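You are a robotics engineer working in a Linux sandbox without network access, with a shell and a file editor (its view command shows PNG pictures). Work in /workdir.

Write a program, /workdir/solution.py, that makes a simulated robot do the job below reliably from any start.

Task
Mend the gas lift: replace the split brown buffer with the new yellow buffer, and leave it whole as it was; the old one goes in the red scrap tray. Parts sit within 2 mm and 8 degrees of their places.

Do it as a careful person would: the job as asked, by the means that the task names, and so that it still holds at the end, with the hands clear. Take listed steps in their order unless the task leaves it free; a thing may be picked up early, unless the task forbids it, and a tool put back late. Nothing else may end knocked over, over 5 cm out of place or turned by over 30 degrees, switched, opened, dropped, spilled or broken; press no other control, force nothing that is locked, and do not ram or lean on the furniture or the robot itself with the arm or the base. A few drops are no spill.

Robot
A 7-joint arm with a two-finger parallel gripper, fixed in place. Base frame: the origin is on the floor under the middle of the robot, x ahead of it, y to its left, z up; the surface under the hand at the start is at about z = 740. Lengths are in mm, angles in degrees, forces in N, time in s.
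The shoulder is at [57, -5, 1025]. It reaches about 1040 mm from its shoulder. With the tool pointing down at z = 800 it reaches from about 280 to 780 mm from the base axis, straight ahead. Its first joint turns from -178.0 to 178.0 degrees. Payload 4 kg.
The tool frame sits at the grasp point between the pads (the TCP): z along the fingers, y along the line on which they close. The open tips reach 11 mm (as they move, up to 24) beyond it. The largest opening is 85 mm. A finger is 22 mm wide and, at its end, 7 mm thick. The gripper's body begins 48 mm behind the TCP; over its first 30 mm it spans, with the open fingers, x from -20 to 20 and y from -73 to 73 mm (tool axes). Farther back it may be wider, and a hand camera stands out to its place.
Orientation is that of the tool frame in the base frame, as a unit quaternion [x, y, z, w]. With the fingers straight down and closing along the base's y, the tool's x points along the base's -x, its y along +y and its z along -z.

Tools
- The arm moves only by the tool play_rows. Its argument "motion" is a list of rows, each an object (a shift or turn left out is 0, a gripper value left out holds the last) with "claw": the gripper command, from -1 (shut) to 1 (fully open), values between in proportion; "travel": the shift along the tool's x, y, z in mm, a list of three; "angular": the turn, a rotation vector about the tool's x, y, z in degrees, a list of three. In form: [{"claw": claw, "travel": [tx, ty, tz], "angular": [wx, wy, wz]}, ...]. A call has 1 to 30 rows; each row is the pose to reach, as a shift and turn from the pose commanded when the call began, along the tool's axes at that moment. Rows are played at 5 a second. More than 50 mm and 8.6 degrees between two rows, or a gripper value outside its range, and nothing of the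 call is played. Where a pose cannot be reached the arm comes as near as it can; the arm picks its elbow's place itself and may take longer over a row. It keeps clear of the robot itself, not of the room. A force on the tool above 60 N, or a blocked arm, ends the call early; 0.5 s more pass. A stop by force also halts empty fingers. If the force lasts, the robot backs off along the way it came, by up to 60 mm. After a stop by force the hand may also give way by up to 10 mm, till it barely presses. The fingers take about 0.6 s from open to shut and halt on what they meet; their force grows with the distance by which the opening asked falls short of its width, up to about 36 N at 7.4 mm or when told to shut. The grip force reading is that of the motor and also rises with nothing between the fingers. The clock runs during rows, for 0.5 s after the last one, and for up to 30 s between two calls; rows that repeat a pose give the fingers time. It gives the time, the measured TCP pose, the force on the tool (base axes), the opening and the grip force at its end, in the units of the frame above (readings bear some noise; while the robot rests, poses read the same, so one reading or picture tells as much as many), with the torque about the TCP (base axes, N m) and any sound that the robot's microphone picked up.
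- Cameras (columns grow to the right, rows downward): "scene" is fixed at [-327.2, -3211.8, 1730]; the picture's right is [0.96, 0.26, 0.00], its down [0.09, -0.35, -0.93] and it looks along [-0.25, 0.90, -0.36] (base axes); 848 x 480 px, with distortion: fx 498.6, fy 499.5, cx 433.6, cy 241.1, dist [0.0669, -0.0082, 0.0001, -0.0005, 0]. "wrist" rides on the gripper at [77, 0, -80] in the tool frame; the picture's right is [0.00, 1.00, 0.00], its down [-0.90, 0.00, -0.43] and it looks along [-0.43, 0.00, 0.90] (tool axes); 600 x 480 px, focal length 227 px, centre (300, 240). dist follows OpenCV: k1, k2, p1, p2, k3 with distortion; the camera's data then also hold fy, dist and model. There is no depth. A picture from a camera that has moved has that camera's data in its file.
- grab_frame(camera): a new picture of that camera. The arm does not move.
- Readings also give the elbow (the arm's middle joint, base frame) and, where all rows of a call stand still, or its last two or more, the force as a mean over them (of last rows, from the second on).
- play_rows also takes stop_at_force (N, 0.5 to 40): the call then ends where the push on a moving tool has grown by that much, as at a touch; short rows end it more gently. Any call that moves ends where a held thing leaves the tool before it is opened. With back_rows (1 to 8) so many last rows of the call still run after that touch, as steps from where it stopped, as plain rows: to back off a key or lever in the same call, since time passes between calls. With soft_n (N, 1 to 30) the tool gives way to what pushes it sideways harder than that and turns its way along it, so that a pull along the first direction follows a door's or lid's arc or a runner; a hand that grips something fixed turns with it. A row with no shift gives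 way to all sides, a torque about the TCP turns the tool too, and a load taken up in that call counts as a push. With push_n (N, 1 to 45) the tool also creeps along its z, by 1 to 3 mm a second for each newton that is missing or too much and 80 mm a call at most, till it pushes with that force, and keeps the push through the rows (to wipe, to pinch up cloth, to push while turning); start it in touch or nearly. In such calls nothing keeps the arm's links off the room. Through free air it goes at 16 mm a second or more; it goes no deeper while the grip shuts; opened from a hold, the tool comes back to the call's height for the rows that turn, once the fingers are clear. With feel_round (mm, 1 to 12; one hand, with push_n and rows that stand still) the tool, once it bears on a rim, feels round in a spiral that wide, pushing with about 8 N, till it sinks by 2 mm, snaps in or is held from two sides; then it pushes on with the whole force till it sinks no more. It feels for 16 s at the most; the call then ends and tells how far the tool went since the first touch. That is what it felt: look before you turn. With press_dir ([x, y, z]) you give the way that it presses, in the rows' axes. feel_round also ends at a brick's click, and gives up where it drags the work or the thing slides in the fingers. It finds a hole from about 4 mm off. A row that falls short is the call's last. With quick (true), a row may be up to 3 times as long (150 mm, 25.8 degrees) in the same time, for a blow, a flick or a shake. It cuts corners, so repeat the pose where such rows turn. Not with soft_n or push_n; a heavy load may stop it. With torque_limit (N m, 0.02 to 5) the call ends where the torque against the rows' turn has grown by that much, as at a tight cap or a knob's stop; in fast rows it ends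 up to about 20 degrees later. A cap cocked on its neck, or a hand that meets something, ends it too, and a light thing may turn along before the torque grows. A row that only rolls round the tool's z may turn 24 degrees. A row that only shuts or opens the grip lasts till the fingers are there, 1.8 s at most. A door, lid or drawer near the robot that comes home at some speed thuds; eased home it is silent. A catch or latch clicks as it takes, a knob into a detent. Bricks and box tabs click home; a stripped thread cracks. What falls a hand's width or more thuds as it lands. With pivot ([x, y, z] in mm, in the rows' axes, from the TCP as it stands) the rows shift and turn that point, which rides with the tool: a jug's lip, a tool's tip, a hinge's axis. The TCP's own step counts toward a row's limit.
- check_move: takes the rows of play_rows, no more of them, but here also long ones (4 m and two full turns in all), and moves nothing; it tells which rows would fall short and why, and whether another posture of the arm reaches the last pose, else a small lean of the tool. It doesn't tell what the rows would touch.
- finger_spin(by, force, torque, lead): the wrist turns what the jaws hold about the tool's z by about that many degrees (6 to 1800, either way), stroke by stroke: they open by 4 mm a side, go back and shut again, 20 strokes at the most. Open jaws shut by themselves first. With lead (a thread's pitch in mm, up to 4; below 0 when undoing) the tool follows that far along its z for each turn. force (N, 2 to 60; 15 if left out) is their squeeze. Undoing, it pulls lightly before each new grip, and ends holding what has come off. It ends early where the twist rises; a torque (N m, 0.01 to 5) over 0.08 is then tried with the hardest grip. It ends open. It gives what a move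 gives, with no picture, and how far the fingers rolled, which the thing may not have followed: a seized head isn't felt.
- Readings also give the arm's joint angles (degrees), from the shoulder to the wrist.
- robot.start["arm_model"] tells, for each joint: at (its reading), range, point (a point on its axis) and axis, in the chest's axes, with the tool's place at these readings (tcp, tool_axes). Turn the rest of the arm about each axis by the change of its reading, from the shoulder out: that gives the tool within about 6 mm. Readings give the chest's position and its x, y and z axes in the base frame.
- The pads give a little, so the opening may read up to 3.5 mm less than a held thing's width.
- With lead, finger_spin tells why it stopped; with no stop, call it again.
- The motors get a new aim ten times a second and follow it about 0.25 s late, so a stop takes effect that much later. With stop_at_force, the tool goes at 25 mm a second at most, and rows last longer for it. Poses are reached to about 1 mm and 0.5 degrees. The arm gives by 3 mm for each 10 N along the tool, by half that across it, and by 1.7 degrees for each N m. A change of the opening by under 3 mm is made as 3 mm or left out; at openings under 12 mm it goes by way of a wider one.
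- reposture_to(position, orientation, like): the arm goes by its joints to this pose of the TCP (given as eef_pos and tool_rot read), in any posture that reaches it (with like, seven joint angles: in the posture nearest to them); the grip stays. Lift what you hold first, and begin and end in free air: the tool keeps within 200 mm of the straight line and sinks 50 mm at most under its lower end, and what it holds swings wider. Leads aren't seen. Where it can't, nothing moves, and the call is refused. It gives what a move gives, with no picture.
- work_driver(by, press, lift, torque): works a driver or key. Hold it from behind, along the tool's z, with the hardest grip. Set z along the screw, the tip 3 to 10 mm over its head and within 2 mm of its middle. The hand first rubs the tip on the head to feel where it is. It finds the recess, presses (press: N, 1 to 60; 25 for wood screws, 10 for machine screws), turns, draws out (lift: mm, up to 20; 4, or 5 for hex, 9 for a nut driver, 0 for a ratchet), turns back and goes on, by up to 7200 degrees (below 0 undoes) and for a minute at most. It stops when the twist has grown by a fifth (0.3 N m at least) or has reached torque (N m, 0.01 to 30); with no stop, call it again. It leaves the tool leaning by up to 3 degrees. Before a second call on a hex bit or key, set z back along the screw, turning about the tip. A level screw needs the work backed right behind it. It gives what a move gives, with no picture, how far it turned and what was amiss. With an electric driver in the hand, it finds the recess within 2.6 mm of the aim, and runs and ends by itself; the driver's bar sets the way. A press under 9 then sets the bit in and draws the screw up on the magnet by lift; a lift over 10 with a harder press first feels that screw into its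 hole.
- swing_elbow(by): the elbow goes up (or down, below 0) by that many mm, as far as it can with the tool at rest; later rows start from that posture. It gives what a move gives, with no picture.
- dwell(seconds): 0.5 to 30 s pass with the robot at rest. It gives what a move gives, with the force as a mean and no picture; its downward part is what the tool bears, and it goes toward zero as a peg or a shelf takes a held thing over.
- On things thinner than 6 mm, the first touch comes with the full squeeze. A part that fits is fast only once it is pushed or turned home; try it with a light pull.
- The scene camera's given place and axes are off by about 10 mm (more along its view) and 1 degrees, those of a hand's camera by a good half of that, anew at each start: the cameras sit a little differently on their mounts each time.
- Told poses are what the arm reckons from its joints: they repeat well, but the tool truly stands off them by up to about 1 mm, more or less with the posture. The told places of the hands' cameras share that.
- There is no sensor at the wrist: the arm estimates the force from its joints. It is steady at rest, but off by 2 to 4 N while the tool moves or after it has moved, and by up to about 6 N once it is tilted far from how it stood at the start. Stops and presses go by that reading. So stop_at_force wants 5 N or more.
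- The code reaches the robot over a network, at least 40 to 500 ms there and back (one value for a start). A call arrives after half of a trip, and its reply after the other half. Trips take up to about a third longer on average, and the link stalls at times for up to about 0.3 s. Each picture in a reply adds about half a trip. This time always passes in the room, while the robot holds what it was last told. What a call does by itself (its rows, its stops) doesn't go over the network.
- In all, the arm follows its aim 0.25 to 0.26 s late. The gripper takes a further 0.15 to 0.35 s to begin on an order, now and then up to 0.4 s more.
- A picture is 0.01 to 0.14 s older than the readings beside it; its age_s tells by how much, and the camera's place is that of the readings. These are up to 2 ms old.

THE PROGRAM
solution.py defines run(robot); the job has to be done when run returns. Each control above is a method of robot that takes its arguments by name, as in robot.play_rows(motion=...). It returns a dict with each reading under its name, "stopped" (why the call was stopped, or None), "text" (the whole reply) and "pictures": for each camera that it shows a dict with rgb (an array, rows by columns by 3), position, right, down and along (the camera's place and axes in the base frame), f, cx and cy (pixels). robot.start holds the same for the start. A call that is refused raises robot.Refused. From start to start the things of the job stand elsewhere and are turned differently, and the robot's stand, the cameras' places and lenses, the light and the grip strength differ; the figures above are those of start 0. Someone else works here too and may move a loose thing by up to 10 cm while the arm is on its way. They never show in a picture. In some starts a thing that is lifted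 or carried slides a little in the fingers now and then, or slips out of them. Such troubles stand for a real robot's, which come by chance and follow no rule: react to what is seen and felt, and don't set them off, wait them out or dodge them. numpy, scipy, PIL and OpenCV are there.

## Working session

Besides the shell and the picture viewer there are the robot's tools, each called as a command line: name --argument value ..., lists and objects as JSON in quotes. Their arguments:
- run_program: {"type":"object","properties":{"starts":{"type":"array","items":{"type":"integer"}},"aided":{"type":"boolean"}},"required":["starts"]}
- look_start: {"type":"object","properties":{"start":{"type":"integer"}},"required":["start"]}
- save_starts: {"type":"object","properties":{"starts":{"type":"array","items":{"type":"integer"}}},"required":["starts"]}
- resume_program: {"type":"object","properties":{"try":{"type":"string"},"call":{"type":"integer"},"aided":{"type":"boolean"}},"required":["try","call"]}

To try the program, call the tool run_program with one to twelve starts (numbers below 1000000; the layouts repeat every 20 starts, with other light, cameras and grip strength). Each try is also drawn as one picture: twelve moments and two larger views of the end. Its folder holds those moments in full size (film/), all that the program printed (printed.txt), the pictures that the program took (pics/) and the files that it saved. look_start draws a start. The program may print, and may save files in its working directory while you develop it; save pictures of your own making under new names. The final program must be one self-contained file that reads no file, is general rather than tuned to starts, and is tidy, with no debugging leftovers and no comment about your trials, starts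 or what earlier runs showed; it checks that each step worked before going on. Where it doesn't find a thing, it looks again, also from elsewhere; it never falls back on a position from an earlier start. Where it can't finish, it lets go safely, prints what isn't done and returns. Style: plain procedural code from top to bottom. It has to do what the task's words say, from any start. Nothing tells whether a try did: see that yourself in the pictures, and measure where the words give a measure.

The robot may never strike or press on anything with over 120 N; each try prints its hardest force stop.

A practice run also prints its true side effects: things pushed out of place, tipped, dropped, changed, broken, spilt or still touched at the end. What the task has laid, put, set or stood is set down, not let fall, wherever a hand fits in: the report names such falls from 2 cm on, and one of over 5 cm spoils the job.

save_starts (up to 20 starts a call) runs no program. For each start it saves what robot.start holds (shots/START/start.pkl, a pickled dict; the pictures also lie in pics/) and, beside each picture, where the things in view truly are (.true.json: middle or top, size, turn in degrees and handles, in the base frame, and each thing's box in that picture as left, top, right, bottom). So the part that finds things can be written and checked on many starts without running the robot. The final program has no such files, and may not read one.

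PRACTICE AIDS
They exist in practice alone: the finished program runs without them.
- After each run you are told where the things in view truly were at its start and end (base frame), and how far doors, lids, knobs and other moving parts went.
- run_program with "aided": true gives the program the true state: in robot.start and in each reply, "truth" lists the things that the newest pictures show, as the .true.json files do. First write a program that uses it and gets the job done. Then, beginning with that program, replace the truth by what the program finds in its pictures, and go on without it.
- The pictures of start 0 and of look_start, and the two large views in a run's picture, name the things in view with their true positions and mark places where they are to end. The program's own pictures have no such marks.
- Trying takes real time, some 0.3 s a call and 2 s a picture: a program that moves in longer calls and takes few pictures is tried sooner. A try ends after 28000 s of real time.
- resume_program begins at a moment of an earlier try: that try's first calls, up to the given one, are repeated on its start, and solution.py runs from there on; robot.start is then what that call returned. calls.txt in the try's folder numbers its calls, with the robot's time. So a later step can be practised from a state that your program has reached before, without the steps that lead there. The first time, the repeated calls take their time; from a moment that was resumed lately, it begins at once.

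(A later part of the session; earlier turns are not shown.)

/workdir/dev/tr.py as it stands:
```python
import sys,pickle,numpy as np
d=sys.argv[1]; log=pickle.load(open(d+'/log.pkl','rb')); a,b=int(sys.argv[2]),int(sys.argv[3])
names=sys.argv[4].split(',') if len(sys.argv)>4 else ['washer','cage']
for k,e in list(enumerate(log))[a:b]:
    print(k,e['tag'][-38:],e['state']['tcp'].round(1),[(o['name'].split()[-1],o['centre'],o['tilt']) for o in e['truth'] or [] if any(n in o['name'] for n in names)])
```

run_program --starts '[80000,80102,80204,80305,80406,80508,80609,80711,80813,80914,81017,81119]' --aided true

```text
start 80000: the program ran to its end; ended at 514 s after 324 calls; force stops 0; side effects: none; picture: runs/057_start80000/film.png
truly, at the start (base frame, mm): yellow buffer middle [665.0, -78.0, 751.0], turned 49.0 degrees; outer tube middle [556.0, 50.0, 852.0], turned -90.0 degrees; retaining cap middle [556.0, 50.0, 920.0], turned -90.0 degrees; scrap top [647.0, -199.0, 744.0], turned 33.0 degrees
truly, at the end (base frame, mm): outer tube middle [556.0, 51.0, 852.0], turned -90.0 degrees; retaining cap middle [556.0, 50.0, 920.0], turned -90.0 degrees; split brown buffer middle [647.0, -200.0, 755.0], turned -65.0 degrees; scrap top [647.0, -199.0, 744.0], turned 33.0 degrees; parking board middle [526.0, 270.0, 759.0], turned -90.0 degrees; red scrap tray middle [647.0, -199.0, 757.0], turned 33.0 degrees
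TEST DROP new buffer fit_new_buffer/put_on_lift/thread_on_lift/carry/travel/move/
!! Setback the new buffer slipped out of the fingers
The gas lift has its new buffer and is whole again; the old buffer is in the scrap tray.

start 80102: the program ran to its end; ended at 129 s after 73 calls; force stops 0; side effects: gl cap on the floor; picture: runs/057_start80102/film.png
truly, at the start (base frame, mm): yellow buffer middle [546.0, -99.0, 751.0], turned 130.0 degrees; outer tube middle [606.0, 50.0, 852.0], turned -90.0 degrees; retaining cap middle [606.0, 50.0, 920.0], turned -90.0 degrees; scrap top [697.0, -83.0, 744.0], turned -78.0 degrees
truly, at the end (base frame, mm): yellow buffer middle [546.0, -99.0, 751.0], turned 130.0 degrees; outer tube middle [606.0, 50.0, 852.0], turned -90.0 degrees; scrap top [697.0, -83.0, 744.0], turned -78.0 degrees; leaflet middle [857.0, 235.0, 873.0], turned -106.0 degrees; red scrap tray middle [697.0, -83.0, 757.0], turned -78.0 degrees; parking board middle [576.0, 270.0, 759.0], turned -90.0 degrees
TEST DROP cap take_cap_off/park/carry/travel/move/play
!! Setback the cap slipped out of the fingers
!! Unfinished the cap is nowhere to be seen
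Stopped because the cap is nowhere to be seen. Not done: take cap off, take tube off, park tube, take bearing off, scrap old buffer, fit new buffer, put bearing back, put tube back, put cap back, press cap home.

start 80204: the program ran to its end; ended at 342 s after 197 calls; force stops 0; side effects: gl worn was dropped, not set down; picture: runs/057_start80204/film.png
truly, at the start (base frame, mm): yellow buffer middle [683.0, -45.0, 751.0], turned -165.0 degrees; outer tube middle [706.0, 50.0, 852.0], turned -90.0 degrees; scrap top [917.0, -81.0, 744.0], turned -75.0 degrees
truly, at the end (base frame, mm): yellow buffer middle [683.0, -45.0, 751.0], turned -165.0 degrees; outer tube middle [520.0, 280.0, 800.0], turned -90.0 degrees; split brown buffer middle [1056.0, -112.0, 751.0], turned -23.0 degrees; scrap top [917.0, -81.0, 744.0], turned -75.0 degrees; red scrap tray middle [917.0, -81.0, 757.0], turned -75.0 degrees
TEST DROP old buffer scrap_old_buffer/come_over/carry/travel/move/play
!! Setback the old buffer slipped out of the fingers
!! Setback the fingers did not close on the old buffer
!! Setback the fingers did not close on the old buffer
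!! Setback the fingers did not close on the old buffer
!! Setback the fingers did not close on the old buffer
!! Setback the fingers did not close on the old buffer
!! Setback the fingers did not close on the old buffer
!! Setback the fingers did not close on the old buffer
!! Unfinished the fingers did not close on the old buffer
Stopped because the fingers did not close on the old buffer. Not done: scrap old buffer, fit new buffer, put bearing back, put tube back, put cap back, press cap home.

start 80305: the program ran to its end; ended at 628 s after 339 calls; force stops 0; side effects: none; picture: runs/057_start80305/film.png
truly, at the start (base frame, mm): yellow buffer middle [546.0, 140.0, 751.0], turned -22.0 degrees; outer tube middle [656.0, 100.0, 852.0], turned -90.0 degrees; retaining cap middle [656.0, 100.0, 920.0], turned -90.0 degrees
truly, at the end (base frame, mm): outer tube middle [656.0, 100.0, 852.0], turned -134.0 degrees; retaining cap middle [656.0, 100.0, 920.0], turned -90.0 degrees; split brown buffer middle [708.0, -40.0, 755.0], turned -85.0 degrees; scrap top [707.0, -37.0, 744.0], turned 10.0 degrees; red scrap tray middle [707.0, -37.0, 757.0], turned 10.0 degrees; parking board middle [626.0, 320.0, 759.0], turned -90.0 degrees; leaflet middle [831.0, 369.0, 873.0], turned -106.0 degrees
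TEST DROP new buffer fit_new_buffer/put_on_lift/thread_on_lift/carry/travel/move/
!! Setback the new buffer slipped out of the fingers
!! Setback the tube slipped out of the fingers
The gas lift has its new buffer and is whole again; the old buffer is in the scrap tray.

start 80406: the program ran to its end; ended at 594 s after 327 calls; force stops 0; side effects: none; picture: runs/057_start80406/film.png
truly, at the start (base frame, mm): yellow buffer middle [664.0, 7.0, 751.0], turned 73.0 degrees; outer tube middle [656.0, 150.0, 852.0], turned -90.0 degrees; retaining cap middle [656.0, 150.0, 920.0], turned -90.0 degrees; scrap top [611.0, -151.0, 744.0], turned 15.0 degrees
truly, at the end (base frame, mm): outer tube middle [655.0, 150.0, 852.0], turned -90.0 degrees; retaining cap middle [656.0, 150.0, 920.0], turned -138.0 degrees; split brown buffer middle [612.0, -153.0, 755.0], turned -80.0 degrees; scrap top [611.0, -151.0, 744.0], turned 15.0 degrees; parking board middle [626.0, 370.0, 759.0], turned -90.0 degrees; red scrap tray middle [611.0, -151.0, 757.0], turned 15.0 degrees; leaflet middle [933.0, 398.0, 873.0], turned -83.0 degrees
TEST DROP cap put_cap_back/put_on_lift/thread_on_lift/carry/travel/move/pl
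!! Setback the cap slipped out of the fingers
The gas lift has its new buffer and is whole again; the old buffer is in the scrap tray.

start 80508: the program ran to its end; ended at 542 s after 275 calls; force stops 0; side effects: none; picture: runs/057_start80508/film.png
truly, at the start (base frame, mm): yellow buffer middle [656.0, -64.0, 751.0], turned 80.0 degrees; outer tube middle [556.0, 100.0, 852.0], turned -90.0 degrees; retaining cap middle [556.0, 100.0, 920.0], turned -90.0 degrees; scrap top [469.0, -98.0, 744.0], turned 112.0 degrees; red scrap tray middle [469.0, -98.0, 757.0], turned 112.0 degrees
truly, at the end (base frame, mm): outer tube middle [556.0, 101.0, 852.0], turned -90.0 degrees; retaining cap middle [556.0, 100.0, 920.0], turned -145.0 degrees; split brown buffer middle [468.0, -99.0, 755.0], turned -162.0 degrees; scrap top [469.0, -98.0, 744.0], turned 112.0 degrees; red scrap tray middle [469.0, -98.0, 757.0], turned 112.0 degrees; parking board middle [526.0, 320.0, 759.0], turned -90.0 degrees; leaflet middle [819.0, 368.0, 873.0], turned -73.0 degrees
TEST DROP cap take_cap_off/park/carry/travel/move/play
!! Setback the cap slipped out of the fingers
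The gas lift has its new buffer and is whole again; the old buffer is in the scrap tray.

start 80609: the program ran to its end; ended at 523 s after 284 calls; force stops 0; side effects: none; picture: runs/057_start80609/film.png
truly, at the start (base frame, mm): yellow buffer middle [700.0, 29.0, 751.0], turned -25.0 degrees; outer tube middle [606.0, 150.0, 852.0], turned -90.0 degrees; scrap top [454.0, 41.0, 744.0], turned -33.0 degrees; red scrap tray middle [454.0, 41.0, 757.0], turned -33.0 degrees
truly, at the end (base frame, mm): outer tube middle [606.0, 151.0, 852.0], turned -90.0 degrees; retaining cap middle [606.0, 150.0, 920.0], turned -90.0 degrees; split brown buffer middle [456.0, 42.0, 755.0], turned -43.0 degrees; scrap top [454.0, 41.0, 744.0], turned -33.0 degrees; red scrap tray middle [454.0, 41.0, 757.0], turned -33.0 degrees; parking board middle [576.0, 370.0, 759.0], turned -90.0 degrees
TEST DROP old buffer scrap_old_buffer/come_over/carry/travel/move/play
!! Setback the old buffer slipped out of the fingers
The gas lift has its new buffer and is whole again; the old buffer is in the scrap tray.

start 80711: the program ran to its end; ended at 512 s after 341 calls; force stops 0; side effects: none; picture: runs/057_start80711/film.png
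truly, at the start (base frame, mm): yellow buffer middle [647.0, -72.0, 751.0], turned 121.0 degrees; outer tube middle [556.0, 150.0, 852.0], turned -90.0 degrees; retaining cap middle [556.0, 150.0, 920.0], turned -90.0 degrees; scrap top [429.0, -10.0, 744.0], turned -124.0 degrees; red scrap tray middle [429.0, -10.0, 757.0], turned -124.0 degrees
truly, at the end (base frame, mm): outer tube middle [556.0, 150.0, 852.0], turned -90.0 degrees; retaining cap middle [556.0, 150.0, 920.0], turned -90.0 degrees; split brown buffer middle [429.0, -10.0, 755.0], turned -15.0 degrees; scrap top [429.0, -10.0, 744.0], turned -124.0 degrees; red scrap tray middle [429.0, -10.0, 757.0], turned -124.0 degrees; parking board middle [526.0, 370.0, 759.0], turned -90.0 degrees; leaflet middle [835.0, 381.0, 873.0], turned -95.0 degrees
TEST DROP old buffer scrap_old_buffer/come_over/carry/travel/move/play
!! Setback the old buffer slipped out of the fingers
The gas lift has its new buffer and is whole again; the old buffer is in the scrap tray.

start 80813: the program ran to its end; ended at 511 s after 284 calls; force stops 0; side effects: none; picture: runs/057_start80813/film.png
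truly, at the start (base frame, mm): yellow buffer middle [434.0, -72.0, 751.0], turned 158.0 degrees; outer tube middle [556.0, 0.0, 852.0], turned -90.0 degrees; retaining cap middle [556.0, 0.0, 920.0], turned -90.0 degrees; scrap top [655.0, -147.0, 744.0], turned -101.0 degrees
truly, at the end (base frame, mm): outer tube middle [557.0, 0.0, 852.0], turned -89.0 degrees; retaining cap middle [556.0, 0.0, 920.0], turned -123.0 degrees; split brown buffer middle [659.0, -148.0, 755.0], turned 175.0 degrees; scrap top [655.0, -147.0, 744.0], turned -101.0 degrees; red scrap tray middle [655.0, -147.0, 757.0], turned -101.0 degrees; parking board middle [526.0, 220.0, 759.0], turned -90.0 degrees; leaflet middle [839.0, 243.0, 873.0], turned -102.0 degrees
TEST DROP cap put_cap_back/put_on_lift/thread_on_lift/carry/travel/move/pl
!! Setback the cap slipped out of the fingers
The gas lift has its new buffer and is whole again; the old buffer is in the scrap tray.

start 80914: the program ran to its end; ended at 126 s after 73 calls; force stops 0; side effects: gl cap on the floor; picture: runs/057_start80914/film.png
truly, at the start (base frame, mm): yellow buffer middle [505.0, -30.0, 751.0], turned 83.0 degrees; outer tube middle [606.0, 150.0, 852.0], turned -90.0 degrees; retaining cap middle [606.0, 150.0, 920.0], turned -90.0 degrees; scrap top [732.0, -73.0, 744.0], turned -120.0 degrees
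truly, at the end (base frame, mm): yellow buffer middle [505.0, -30.0, 751.0], turned 83.0 degrees; outer tube middle [606.0, 150.0, 852.0], turned -90.0 degrees; scrap top [732.0, -73.0, 744.0], turned -120.0 degrees; red scrap tray middle [732.0, -73.0, 757.0], turned -120.0 degrees
TEST DROP cap take_cap_off/park/carry/travel/move/play
!! Setback the cap slipped out of the fingers
!! Unfinished the cap is nowhere to be seen
Stopped because the cap is nowhere to be seen. Not done: take cap off, take tube off, park tube, take bearing off, scrap old buffer, fit new buffer, put bearing back, put tube back, put cap back, press cap home.

start 81017: the program ran to its end; ended at 429 s after 304 calls; force stops 0; side effects: none; picture: runs/057_start81017/film.png
truly, at the start (base frame, mm): yellow buffer middle [697.0, -70.0, 751.0], turned 121.0 degrees; outer tube middle [606.0, 100.0, 852.0], turned -90.0 degrees; retaining cap middle [606.0, 100.0, 920.0], turned -90.0 degrees; scrap top [571.0, -84.0, 744.0], turned 66.0 degrees
truly, at the end (base frame, mm): outer tube middle [606.0, 100.0, 852.0], turned -90.0 degrees; retaining cap middle [606.0, 100.0, 920.0], turned -150.0 degrees; split brown buffer middle [570.0, -84.0, 755.0], turned -30.0 degrees; scrap top [571.0, -84.0, 744.0], turned 66.0 degrees; red scrap tray middle [571.0, -84.0, 757.0], turned 66.0 degrees; parking board middle [576.0, 320.0, 759.0], turned -90.0 degrees
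TEST DROP cap put_cap_back/put_on_lift/thread_on_lift/carry/travel/move/pl
!! Setback the cap slipped out of the fingers
The gas lift has its new buffer and is whole again; the old buffer is in the scrap tray.

start 81119: the program ran to its end; ended at 595 s after 333 calls; force stops 0; side effects: none; picture: runs/057_start81119/film.png
truly, at the start (base frame, mm): yellow buffer middle [571.0, -123.0, 751.0], turned 177.0 degrees; outer tube middle [556.0, 150.0, 852.0], turned -90.0 degrees; retaining cap middle [556.0, 150.0, 920.0], turned -90.0 degrees; scrap top [726.0, 1.0, 744.0], turned -130.0 degrees
truly, at the end (base frame, mm): 
TEST DROP old buffer scrap_old_buffer/come_over/carry/travel/move/play
!! Setback the old buffer slipped out of the fingers
The gas lift has its new buffer and is whole again; the old buffer is in the scrap tray.
```

View /workdir/runs/057_start81119/film.png

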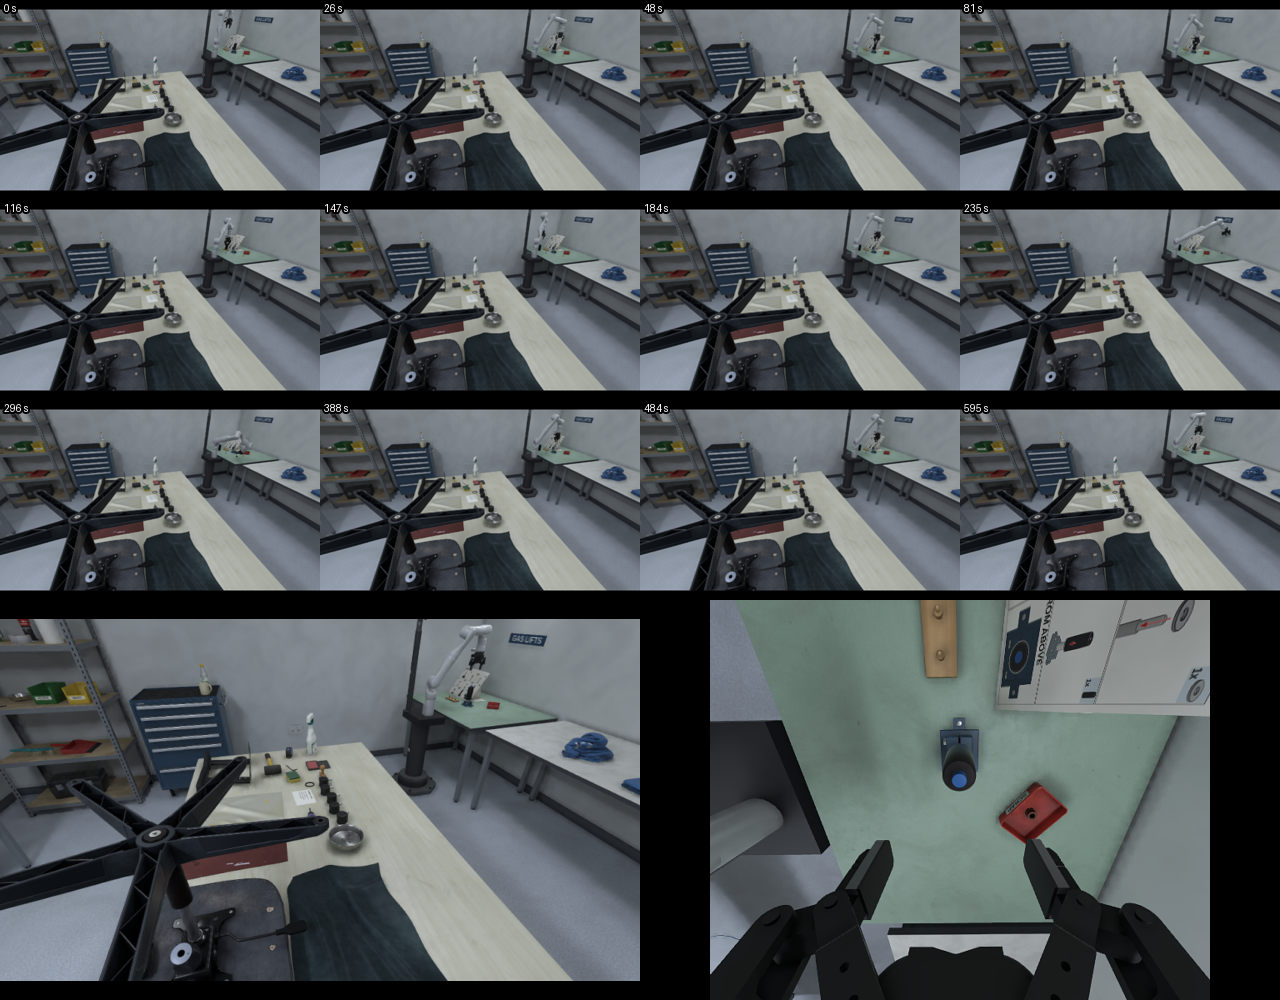

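```bash
cd /workdir/dev; python summ.py ../runs/057_* 2>&1 | grep -v "not recognised" | cut -c1-200; tail -12 ../runs/057_start81119/log.txt | cut -c1-200; python tr.py ../runs/057_start81119 -3 999 tube,cap,brown | cut -c1-220
```

```text
057_start80000 grip 31.5 wc wc - - wc wc - w wcw ['pop', 'thud', 'thud, thud', 'snap'] [[555.37, 51.63]] | L new:0.09 L tub:0.51 R boa:0.46 R tub:0.31 T cap:0.57 T fall:0.58 T old :0.46 T tube:0.4
      PIC 40 fit_new_buffer/put_on_lift/fetch/take !! Setback the new buffer slipped out of the fingers
      PIC 41 fit_new_buffer/put_on_lift/is_seated/look_at_lift on_lift ('new buffer', None, [0.12])
      PIC 42 fit_new_buffer/put_on_lift/fetch/is_seated/look_at_lift on_lift ('new buffer', None, [0.09])
057_start80102 grip 42.1  ['pop', 'thud, thud, thud, thud'] [[605.43, 50.55]] | R boa:0.51
      PIC 11 take_cap_off/fetch/take !! Setback the cap slipped out of the fingers
057_start80204 grip 24.5 wc wc - ['pop', 'thud', 'thud'] [[705.76, 50.9]] | L tub:0.56 R boa:0.53 R old:0.47 R tub:0.23 T old :0.4 T tube:0.38
      PIC 33 scrap_old_buffer/fetch/take !! Setback the old buffer slipped out of the fingers
      PIC 36 scrap_old_buffer/fetch/come_over !! Setback the fingers did not close on the old buffer
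      PIC 38 scrap_old_buffer/fetch/come_over !! Setback the fingers did not close on the old buffer
      PIC 40 scrap_old_buffer/fetch/come_over !! Setback the fingers did not close on the old buffer
      PIC 42 scrap_old_buffer/fetch/come_over !! Setback the fingers did not close on the old buffer
      PIC 44 scrap_old_buffer/fetch/come_over !! Setback the fingers did not close on the old buffer
      PIC 46 scrap_old_buffer/fetch/come_over !! Setback the fingers did not close on the old buffer
      PIC 48 scrap_old_buffer/fetch/come_over !! Setback the fingers did not close on the old buffer
      PIC 48 scrap_old_buffer/fetch/come_over !! Unfinished the fingers did not close on the old buffer
057_start80305 grip 43.6 wc wc - - wc wc - w wcw ['pop', 'thud', 'thud', 'snap'] [[656.57, 99.9]] | L tub:0.53 R boa:0.48 R new:0.59 R tub:0.18 T cap:0.52 T fall:0.53 T old :0.47 T tube:0.41
      PIC 46 fit_new_buffer/put_on_lift/fetch/take !! Setback the new buffer slipped out of the fingers
      PIC 59 fit_new_buffer/put_on_lift/thread_on_lift/thread slide new buffer [-0.   0.2  3.2] [0.65, 0.77]
      80 put_tube_back/put_on_lift/thread_on_lift/carry/travel/move 528.6 [480.8, 320.5, 944.3] F [1.1, 0.6, -1.3] w 28.8 g 2.8 stopped in row 7: the held thin
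      PIC 80 put_tube_back/put_on_lift/fetch/take !! Setback the tube slipped out of the fingers
057_start80406 grip 32.7 wc wc - - wc wc - w wcw ['pop', 'thud', 'thud', 'snap'] [[655.53, 149.01]] | L cap:0.02 L tub:0.54 R boa:0.48 R tub:0.24 T ('wa:0.57 T fall:0.58 T old :0.52 T tube:0.42
      PIC 75 put_cap_back/put_on_lift/fetch/take !! Setback the cap slipped out of the fingers
      PIC 76 put_cap_back/put_on_lift/is_seated/look_at_lift on_lift ('cap', None, [0.02])
      PIC 77 put_cap_back/put_on_lift/fetch/is_seated/look_at_lift on_lift ('cap', None, [0.02])
057_start80508 grip 45.5 wc wc - - wc wc - w wcw ['pop', 'thud', 'thud', 'snap'] [[555.3, 99.44]] | L tub:0.49 R boa:0.45 R tra:0.5 R tub:0.26 T cap:0.33 T old :0.41 T tube:0.38
      PIC 11 take_cap_off/fetch/take !! Setback the cap slipped out of the fingers
057_start80609 grip 28.4 wc wc - - wc wc - w wcw ['pop', 'thud', 'snap'] [[605.82, 148.95]] | L tub:0.47 R boa:0.49 R tra:0.55 R tub:0.23 T old :0.49 T tube:0.42
      PIC 33 scrap_old_buffer/fetch/take !! Setback the old buffer slipped out of the fingers
057_start80711 grip 37.4 wc wc - - wc wc - w wcw ['pop', 'thud', 'thud', 'snap'] [[556.87, 150.61]] | L tub:0.5 R boa:0.52 R tra:0.59 R tub:0.27 T cap:0.5 T fall:0.47 T old :0.41 T tube:0.44
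      PIC 38 scrap_old_buffer/fetch/take !! Setback the old buffer slipped out of the fingers
057_start80813 grip 31.4 wc wc - - wc wc - w wcw ['pop', 'thud', 'thud', 'snap'] [[555.21, 0.81]] | H cap:0.42 L cap:0.06 L tub:0.54 R boa:0.53 R tra:0.59 R tub:0.29 T cap:0.21 T old :0.54 T tube:0.41
      PIC 71 put_cap_back/put_on_lift/fetch/take !! Setback the cap slipped out of the fingers
      PIC 72 put_cap_back/put_on_lift/is_seated/look_at_lift on_lift ('cap', None, [0.06])
      PIC 73 put_cap_back/put_on_lift/fetch/is_seated/look_at_lift on_lift ('cap', None, [0.06])
      PIC 78 put_cap_back/put_on_lift/thread_on_lift/thread slide cap [2.  1.6 0. ] [0.42]
057_start80914 grip 35.1  ['pop', 'thud', 'thud, thud'] [[605.83, 148.84]] | 
      PIC 11 take_cap_off/fetch/take !! Setback the cap slipped out of the fingers
057_start81017 grip 35.5 wc wc - - wc wc - w wcw ['pop', 'thud', 'thud', 'snap'] [[605.79, 101.25]] | L cap:0.21 L tub:0.48 R boa:0.5 R tub:0.25 T cap:0.55 T old :0.47 T tube:0.41
      PIC 18 take_tube_off/thread_on_peg/thread slide tube [-0.  -1.7 -1. ] [0.71]
      PIC 79 put_cap_back/put_on_lift/fetch/take !! Setback the cap slipped out of the fingers
      PIC 80 put_cap_back/put_on_lift/is_seated/look_at_lift on_lift ('cap', None, [0.23])
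      PIC 81 put_cap_back/put_on_lift/fetch/is_seated/look_at_lift on_lift ('cap', None, [0.21])
057_start81119 grip 41.8 wc wc - - wc wc - w wcw ['pop', 'thud', 'thud', 'snap'] [[555.35, 150.78]] | L tub:0.52 R boa:0.53 R tra:0.54 R tub:0.26 T fall:0.2 T old :0.48 T tube:0.47
      PIC 33 scrap_old_buffer/fetch/take !! Setback the old buffer slipped out of the fingers
PIC 95 press_cap_home
  press_cap_home/move 582.9 [555.3, 149.5, 959.0] F [0.2, 0.7, 1.8] w 0.0 g 32.7  
  press_cap_home/move 585.4 [554.9, 149.2, 951.4] F [0.7, -0.2, 2.1] w 0.0 g 30.9 stopped in row 8: the force on the tool changed by as much a 
  press_cap_home 588.6 [554.7, 149.1, 949.5] F [-10.9, -5.0, 44.6] w 0.0 g 30.8  {'heard': 'snap'}
  press_cap_home/move 589.7 [554.7, 149.2, 958.8] F [0.2, -1.4, 0.1] w 0.0 g 33.2  
  press_cap_home/is_seated/look_at_lift/travel/move 590.7 [555.1, 149.0, 975.5] F [0.6, -0.6, 0.1] w 0.0 g 32.9  
  press_cap_home/is_seated/look_at_lift/travel/move 592.2 [555.3, 150.7, 975.2] F [0.3, -1.2, 0.8] w 36.8 g 0.0  
  press_cap_home/is_seated/look_at_lift/move 593.2 [555.6, 151.3, 960.0] F [-0.4, 1.6, 2.2] w 36.8 g 0.1  
PIC 96 press_cap_home/is_seated/look_at_lift
   > on_lift ('cap', True, [1.0])
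  move 595.2 [555.6, 150.7, 1070.3] F [-0.4, -0.1, -0.8] w 85.0 g 0.1  
cpu 13.148371763
94 ack/put_on_lift/is_seated/look_at_lift [555.2 151.  960. ] []
95 press_cap_home [555.7 151.  975. ] []
96 press_cap_home/is_seated/look_at_lift [555.6 151.3 960. ] []
```

```bash
cd /workdir; cp dev/main.py solution.py; wc -l solution.py; awk 'length>120' solution.py | wc -l; python -m pyflakes solution.py 2>&1 | head; sed -n 1,400p solution.py
```

```text
1111 solution.py
0
python3.13: No module named pyflakes
"""Mends the gas lift: swaps the split brown buffer for the yellow one and puts the lift together again.

The cap, the outer tube and the bearing (washer, ball cage, washer) come off in turn, the buffers
are exchanged, and everything goes back in the reverse order. The bearing waits on the pegs of the
parking board, the cap and the tube on free table.

Things are found with the wrist camera, by fitting their outlines to the edges in a picture.
A pose is [x, y, z, rotation vector] of the middle of a thing's top, in the base frame (mm, degrees).
"""
import cv2
import numpy as np
from scipy.ndimage import binary_opening, map_coordinates
from scipy.optimize import least_squares
from scipy.spatial.transform import Rotation

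# Heights
TABLE = 740
BUFFER_SEAT, TUBE_SEAT, BEARING_SEAT, CAP_SEAT = TABLE + 110, TABLE + 52, TABLE + 160, TABLE + 173
PIN_TIP = TABLE + 184
BOARD_TOP, PEG_SEAT, PEG_TIP = TABLE + 14, TABLE + 26, TABLE + 38
TRAY_FLOOR = TABLE + 4
CRUISE = TABLE + 235    # the hand passes over the lift
HIGH = TABLE + 330      # the hand passes over everything on the table

# The arm and the hand
SHOULDER = np.array([60., 0, 1025])
REACH = 728             # from the shoulder to the wrist
WRIST = 309.5           # from the wrist to the TCP
TIPS = 24               # from the TCP to the fingertips
DOWN = np.diag([-1., 1, -1])
HOME_YAW = -90          # keeps the last joint in the middle of its range
HAND = np.array([[x, side * y, -back] for side in (-1, 1) for back, xs, ys in (
    (-TIPS, (-11, 0, 11), (20, 30)), (10, (-15, 0, 15), (25, 40, 55)), (48, (-20, 0, 20), (0, 25, 50, 73)),
    (60, (40, 60, 80, 100), (0, 22, 45)), (78, (-56, -30), (0, 20))) for x in xs for y in ys], float)

# Places to look from, and the table as a grid
LOOKOUTS = [(560, -60), (560, 60), (560, 180), (540, 300)]
MORE_LOOKOUTS = [(480, 520), (360, 580), (380, 420), (400, 200), (400, -20), (400, -300), (620, -320), (700, -120),
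                 (700, 60)]
CELLS = np.array([[(x, y, TABLE) for y in range(-500, 850, 10)] for x in range(200, 1100, 10)], float)

# How the colour changes from outside to inside an outline; ANY takes every change
BLUE, YELLOW, WARM, BROWN, DARK = (-1, 0, 1), (.6, .4, -1), (1, -1, 0), (.1, -.5, -.6), (-.3, -.4, -.3)
ANY = None

PEGS = (0, 55, -55)     # along the board; from over the first two, the camera sees the board's end
BEARING = ('washer', 'cage', 'washer')
PILES = [BEARING[:1], BEARING[:2], BEARING, BEARING[1:2], BEARING[1:]]

# Boxes round the things that are no simple block: x, y and top from the thing's pose, width, length
BOXES = {
    'lift': [(0, 0, 10, 82, 92), (0, 0, 8, 26, 138), (0, 0, 45, 68, 72), (0, 0, 110, 30, 30), (0, 0, 184, 24, 24)],
    'board': [(0, 0, 0, 56, 170)] + [(0, y, 24, 24, 24) for y in PEGS],
    'tray': [(0, 0, -31, 100, 130), (-47, 0, 0, 6, 130), (47, 0, 0, 6, 130), (0, -62, 0, 100, 6), (0, 62, 0, 100, 6)],
}

state = {}


class Setback(Exception):
    """A step went wrong in a way that another attempt may put right."""


class Unfinished(Exception):
    """The job cannot go on."""


# ---------------------------------------------------------------- shapes

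def rings(diameter, *heights):
    angles = np.linspace(0, 2 * np.pi, 48, endpoint=False)
    return np.array([[diameter / 2 * np.cos(a), diameter / 2 * np.sin(a), z] for z in heights for a in angles])


def corners(length, width, *heights):
    return np.array([[x * length / 2, y * width / 2, z] for x in (-1, 1) for y in (-1, 1) for z in heights])


def is_yellow(red, blue, light):
    return (red > .12) & (blue < -.45)


def is_black(red, blue, light):
    return (light < .45) & (red < .3) & (abs(blue) < .22)


def is_table(red, blue, light):
    return (abs(red + blue) < .09) & (abs(red - blue) < .09) & (light > .5)


def pile_shape(discs):
    """Bearing discs lying on each other, from the bottom up."""
    height = sum(4 if disc == 'cage' else 2.5 for disc in discs)
    if discs[-1] == 'cage':
        outlines, colour = [(rings(23.1, -.3, -height), ANY), (rings(23.1, -.3, -3.2), YELLOW)], is_yellow
    else:
        outlines = [(rings(23.5, 0, -height), ANY)]
        colour = lambda red, blue, light: (abs(red - .1) < .06) & (abs(blue - .1) < .06) & (light > .45)
    return dict(outlines=outlines, colour=colour, size=(24, 24), height=height, grip=16 - height, seat=BEARING_SEAT)


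def loose_shape(disc):
    """A bearing disc that has fallen and lies flat, with its bore in view."""
    shape = pile_shape((disc,))
    return dict(shape, outlines=shape['outlines'] + [(rings(8.5, -.5), ANY)], grip=TIPS + 4, match=.66)


def lying(points, width):
    """Turns rings round the z axis into rings round the axis of a part that lies along y."""
    return points[:, [0, 2, 1]] - (0, 0, width / 2)


def fallen_shape(thing):
    """A small part that has fallen on its side."""
    (points, change), width, length = thing['outlines'][0], thing['size'][0], thing['height']
    return dict(thing, outlines=[(lying(points + (0, 0, length / 2), width), change)],
                size=(width, length), height=width, grip=TIPS + 4 - width, match=.6)


# colour: a test on the logs of red and blue over green and on the lightness, all relative to the table.
# grip: the TCP's height over the top when gripping.  seat: the height of the bottom when on the lift.
# match: how well a sighting has to match, for things that are easily mistaken.
THINGS = {
    'cap': dict(outlines=[(rings(18.5, 0, -13.7), BLUE)],
                colour=lambda red, blue, light: (red < -.15) & (blue > .43),
                size=(19, 19), height=14, grip=12, seat=CAP_SEAT),
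    'tube': dict(outlines=[(np.vstack([rings(42, 0), rings(49, -30, -100), rings(47, -120)]), DARK),
                           (rings(9, 0), DARK)],
                 colour=is_black, size=(49, 49), height=120, grip=-24, seat=TUBE_SEAT),
    'fallen tube': dict(outlines=[(lying(np.vstack([rings(43, -57, 57), rings(47, -35, 35)]), 49), DARK)],
                        colour=is_black, size=(49, 120), height=49, grip=-12, seat=TUBE_SEAT),
    'old buffer': dict(outlines=[(rings(23.2, -1, -21), BROWN), (rings(12.8, -1), DARK)],
                       colour=lambda red, blue, light: (abs(red - .45) < .15) & (blue > -.3) & (light < .62),
                       size=(24, 24), height=22, grip=7, seat=BUFFER_SEAT),
    'new buffer': dict(outlines=[(rings(23.4, -1, -21), YELLOW), (rings(12.8, -1), DARK)], colour=is_yellow,
                       size=(24, 24), height=22, grip=7, seat=BUFFER_SEAT),
    'board': dict(outlines=[(corners(56, 170, 0), WARM)],
                  colour=lambda red, blue, light: (abs(red - .32) < .14) & (abs(blue + .2) < .13) & (light > .35),
                  size=(56, 170), height=14),
    'tray': dict(outlines=[(np.vstack([corners(100, 130, 0), corners(92, 122, -35)]), WARM)],
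                 colour=lambda red, blue, light: red > .6,
                 size=(100, 130), height=35),
    **{discs: pile_shape(discs) for discs in PILES},
    **{disc: loose_shape(disc) for disc in BEARING},
}
THINGS.update({f'fallen {name}': fallen_shape(THINGS[name]) for name in ('cap', 'old buffer', 'new buffer')})


def called(name):
    return 'the ' + (' and '.join(name) if name in PILES else name)


def turn(rotation_vector):
    return Rotation.from_rotvec(rotation_vector, degrees=True).as_matrix()


def turn_between(axes, other):
    return Rotation.from_matrix(axes.T @ other).as_rotvec(degrees=True)


def upright(xy, z, yaw=0):
    return np.array([xy[0], xy[1], z, 0, 0, yaw], float)


def posed(points, pose):
    return np.asarray(points, float) @ turn(pose[3:]).T + pose[:3]


def gap(a, b):
    """Level distance."""
    return np.linalg.norm(np.asarray(a)[..., :2] - np.asarray(b)[..., :2], axis=-1)


def covers(pose, size, xy, margin=0):
    local = (np.asarray(xy)[..., :2] - pose[:2]) @ turn(pose[3:])[:2, :2]
    return np.all(np.abs(local) <= np.array(size) / 2 + margin, axis=-1)


def grid(xs, ys, zs):
    return np.stack(np.meshgrid(xs, ys, zs, indexing='ij'), -1).reshape(-1, 3).astype(float)


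# ---------------------------------------------------------------- pictures

def camera(view, mount=None):
    """The camera's place and axes, corrected for how it sits on its mount."""
    mount = state['mount'] if mount is None else mount
    return view['place'] + view['axes'] @ mount[:3], view['axes'] @ turn(mount[3:6])


def project(view, points, mount=None):
    place, axes = camera(view, mount)
    local = (points - place) @ axes
    return view['f'] * local[..., :2] / np.maximum(local[..., 2:], 1) + view['middle']


def on_plane(view, pixels, z):
    place, axes = camera(view)
    rays = (pixels - view['middle']) / view['f'] @ axes[:, :2].T + axes[:, 2]
    return place + rays * (z - place[2]) / np.minimum(rays[..., 2:], -1e-3)


def in_picture(view, pixels):
    return np.all((pixels > 3) & (pixels < np.array(view['rgb'].shape[1::-1]) - 4), axis=-1)


def colours_at(view, pixels):
    where = [pixels[..., 1], pixels[..., 0]]
    return np.stack([map_coordinates(view['rgb'][..., k], where, order=1, mode='nearest') for k in range(3)], -1)


def tints(rgb):
    rgb = rgb + .03
    return np.log(rgb[..., 0] / rgb[..., 1]), np.log(rgb[..., 2] / rgb[..., 1]), rgb.mean(-1)


def look():
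    """Takes a wrist picture, with colours relative to the table's."""
    picture = state['robot'].grab_frame(camera='wrist')['pictures']['wrist']
    rgb = picture['rgb'].astype(np.float32)
    if 'table colour' not in state:
        rows, columns = rgb.shape[:2]
        state['table colour'] = np.median(rgb[:rows // 2, columns // 4:-columns // 4], axis=(0, 1))
    axes = np.array([picture['right'], picture['down'], picture['along']], float).T
    view = dict(rgb=rgb / state['table colour'], f=picture['f'], middle=np.array([picture['cx'], picture['cy']]),
                place=np.array(picture['position'], float), axes=Rotation.from_matrix(axes).as_matrix(),
                tcp=state['tcp'], tool=state['axes'])
    if 'tcp from camera' in state:
        state['tcp'] = view['tcp'] = view['place'] + view['axes'] @ state['tcp from camera']
        note_table(view)
    return view


def note_table(view):
    """Marks the cells where the picture shows bare table."""
    pixels = project(view, CELLS)
    state['bare'] |= in_picture(view, pixels) & is_table(*tints(colours_at(view, pixels)))


def outline(view, points, pose):
    """Points along a convex shape's outline as the camera sees it, and their normals in the picture."""
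    pixels = project(view, posed(points, pose))
    hull = cv2.convexHull(pixels.astype(np.float32), returnPoints=False).ravel()
    hull = np.append(hull, hull[0])
    sides = np.diff(pixels[hull], axis=0)
    lengths = np.linalg.norm(sides, axis=1) + 1e-9
    run = np.append(0, np.cumsum(lengths))
    along = (np.arange(90) + .5) / 90 * run[-1]
    side = np.searchsorted(run, along) - 1
    share = ((along - run[side]) / lengths[side])[:, None]
    samples = points[hull[side]] * (1 - share) + points[hull[side + 1]] * share
    return samples, sides[side, ::-1] * [1, -1] / lengths[side, None]


def contrast(view, pixels, normals, change, light_axes):
    inner, outer = colours_at(view, pixels - normals), colours_at(view, pixels + normals)
    step = (inner - outer) / (np.mean(inner + outer, light_axes, keepdims=True) / 2 + .35)
    return np.linalg.norm(step, axis=-1) / 1.7 if change is ANY else step @ change


def edges_near(view, outlines, pose, reach):
    """For each outline point the best edge within reach pixels, and a weight for how clear it is."""
    offsets = np.arange(-reach, reach + .1, .25)
    columns = []
    for points, change in outlines:
        samples, normals = outline(view, points, pose)
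        pixels = project(view, posed(samples, pose))
        strength = contrast(view, pixels[:, None] + offsets[:, None] * normals[:, None], normals[:, None],
                            change, (1, 2))
        peak = np.argmax(strength * np.exp(-(offsets / reach) ** 2 / 2), axis=1)
        best = strength[np.arange(len(peak)), peak]
        crest = (abs(offsets - offsets[peak, None]) <= 1.5) * np.maximum(strength - .7 * best[:, None], 1e-9)
        edges = pixels + normals * (crest @ offsets / crest.sum(1))[:, None]
        weights = np.clip(best / .15, 0, 1) * (abs(offsets[peak]) < reach - .2) * in_picture(view, pixels)
        columns.append((samples, normals, edges, weights))
    return [np.concatenate(column) for column in zip(*columns)]


def misfit(view, seen, pose, mount=None):
    samples, normals, edges, _ = seen
    return np.sum((project(view, posed(samples, pose), mount) - edges) * normals, axis=1)


def best_shift(view, outlines, pose, shifts):
    """The pose, moved by that one of the shifts which lays the outlines on the most edges."""
    score = 0
    for points, change in outlines:
        samples, normals = outline(view, points, pose)
        pixels = project(view, posed(samples, pose) + shifts[:, None])
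        score = score + np.tanh(contrast(view, pixels, normals, change, -1) / .2).mean(1)
    return pose + np.append(shifts[np.argmax(score)], [0, 0, 0])


def fit(view, outlines, guess, freedom, reaches=(2, 2)):
    """Refines a pose. freedom: how far each of its six values may be off. Also gives how well it matches.

    The match is the share of the outline that lies on edges, or less if these all run one way.
    """
    pose, freedom = guess.copy(), np.array(freedom, float)
    free = freedom > 0
    for reach in reaches:
        seen = edges_near(view, outlines, pose, reach)

        def residuals(values):
            pose[free] = values
            return np.append(misfit(view, seen, pose) * seen[3], (values - guess[free]) / freedom[free] / 2)

        pose[free] = least_squares(residuals, pose[free], loss='cauchy', f_scale=reach / 5, max_nfev=15).x
    normals, matching = seen[1], seen[3] * (abs(misfit(view, seen, pose)) < .8)
    weakest = np.linalg.eigvalsh(normals.T * matching @ normals / len(normals))[0]
    return pose, min(matching.mean(), 8 * weakest)


def patches(view, name):
    """The pixels of each patch of a thing's colour."""
    mask = THINGS[name]['colour'](*tints(cv2.GaussianBlur(view['rgb'], (0, 0), .8)))
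    if THINGS[name]['colour'] is is_black:      # so is the hand, which fills the lower rows
        mask[int(project(view, view['tcp'] + view['tool'] @ [11, 0, TIPS])[1]):] = False
    count, labels, stats, _ = cv2.connectedComponentsWithStats(binary_opening(mask).astype(np.uint8))
    return [np.argwhere(labels == k)[:, ::-1] for k in range(1, count) if stats[k, cv2.CC_STAT_AREA] >= 20]


def freedom_of(name):
    width, length = THINGS[name]['size']
    return [5, 5, 5 * (name == 'fallen tube'), 0, 0, 4 * (length != width)]


def sightings(view, name, top):
    """Poses and match of all that looks like the thing, if its top is at this height."""
    thing, found = THINGS[name], []
    width, length = thing['size']
    span = np.linspace(-1, 1, 13) * min(width / 3, 16)
    for pixels in patches(view, name):
        points = on_plane(view, pixels, top - min(thing['height'] / 4, 20))[:, :2]
        middle, sides, angle = cv2.minAreaRect(points.astype(np.float32))
        if not .3 < sides[0] * sides[1] / (width * length) < 4:
            continue
        yaws = [0] if length == width else [angle + 90 * (sides[0] > sides[1])] if length > 50 else [angle, angle + 90]
        for yaw in yaws:
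            guess = upright(middle, top, (yaw + 90) % 180 - 90)
            guess = best_shift(view, thing['outlines'], guess, grid(span, span, [0]))
            if length > 50:     # a part of its length may be out of sight
                guess = fit(view, thing['outlines'], guess, [5, 5, 0, 0, 0, 5], (5,))[0]
                slides = grid([0], np.arange(-60, 61), [0]) @ turn(guess[3:]).T
                guess = best_shift(view, thing['outlines'], guess, slides)
            found.append(fit(view, thing['outlines'], guess, freedom_of(name), (5, 3, 2)))
    return found


def support(name, xy):
    """The height at which a thing stands if it is at this place."""
    if name not in ('board', 'tray'):
        if gap(xy, state['lift']) < 20:
            return THINGS[name]['seat']
        for base, height in (('board', BOARD_TOP), ('tray', TRAY_FLOOR)):
            if base in state['at'] and covers(state['at'][base], THINGS[base]['size'], xy):
                return height
    return TABLE


def stands_on(view, name, pose, base):
    """Whether a sighting can stand at this height. Table shows round a real thing, but not round a drawing."""
    height = support(name, pose)
    samples, normals = outline(view, THINGS[name]['outlines'][0][0], pose)
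    around = colours_at(view, project(view, posed(samples, pose)) + 8 * normals)
    return abs(height - base) < 5 and (height > TABLE or np.mean(is_table(*tints(around))) > .1)


def seated_pose(name):
    return upright(state['lift'], THINGS[name]['seat'] + THINGS[name]['height'])


def on_lift(view, name):
    """Whether the picture shows the cap, the tube or a buffer seated on the lift."""
    thing, seated = THINGS[name], seated_pose(name)
    pose, match = fit(view, thing['outlines'][:1], seated, [1, 0, 3, 0, 0, 0], (3, 2))
    face = posed(rings(.72 * thing['size'][0], 0), pose)
    coloured = np.mean(thing['colour'](*tints(colours_at(view, project(view, face)))))
    return match > .3 and coloured > .3 and abs(pose[2] - seated[2]) < 3.5


def locate(view, name):
    """The match and pose of a loose thing in a picture: near its last place, else wherever it shows."""
    thing, last = THINGS[name], state['at'].get(name)
    if last is not None:
        pose, match = fit(view, thing['outlines'], last, freedom_of(name), (4, 2.5, 2))
        if match > (.33 if name in ('board', 'tray') else .7):      # the hand may hide half of a large thing
            return match, pose
    found = [(match, pose) for base in (TABLE, BOARD_TOP)
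             for pose, match in sightings(view, name, base + thing['height'])
             if match > thing.get('match', .45) and stands_on(view, name, pose, base)]
    if name == 'tube' and last is not None and not found:       # in some light its bore does not show
        pose, match = fit(view, thing['outlines'][:1], last, freedom_of(name), (4, 2.5, 2))
        found = [(match, pose)] if match > .42 else []
    return max(found, key=lambda entry: entry[0], default=(0, None))


def recognise(view, name):
    """Tells whether a picture shows a loose thing, and not fallen over. If so, its pose is noted."""
    match, pose = locate(view, name)
```

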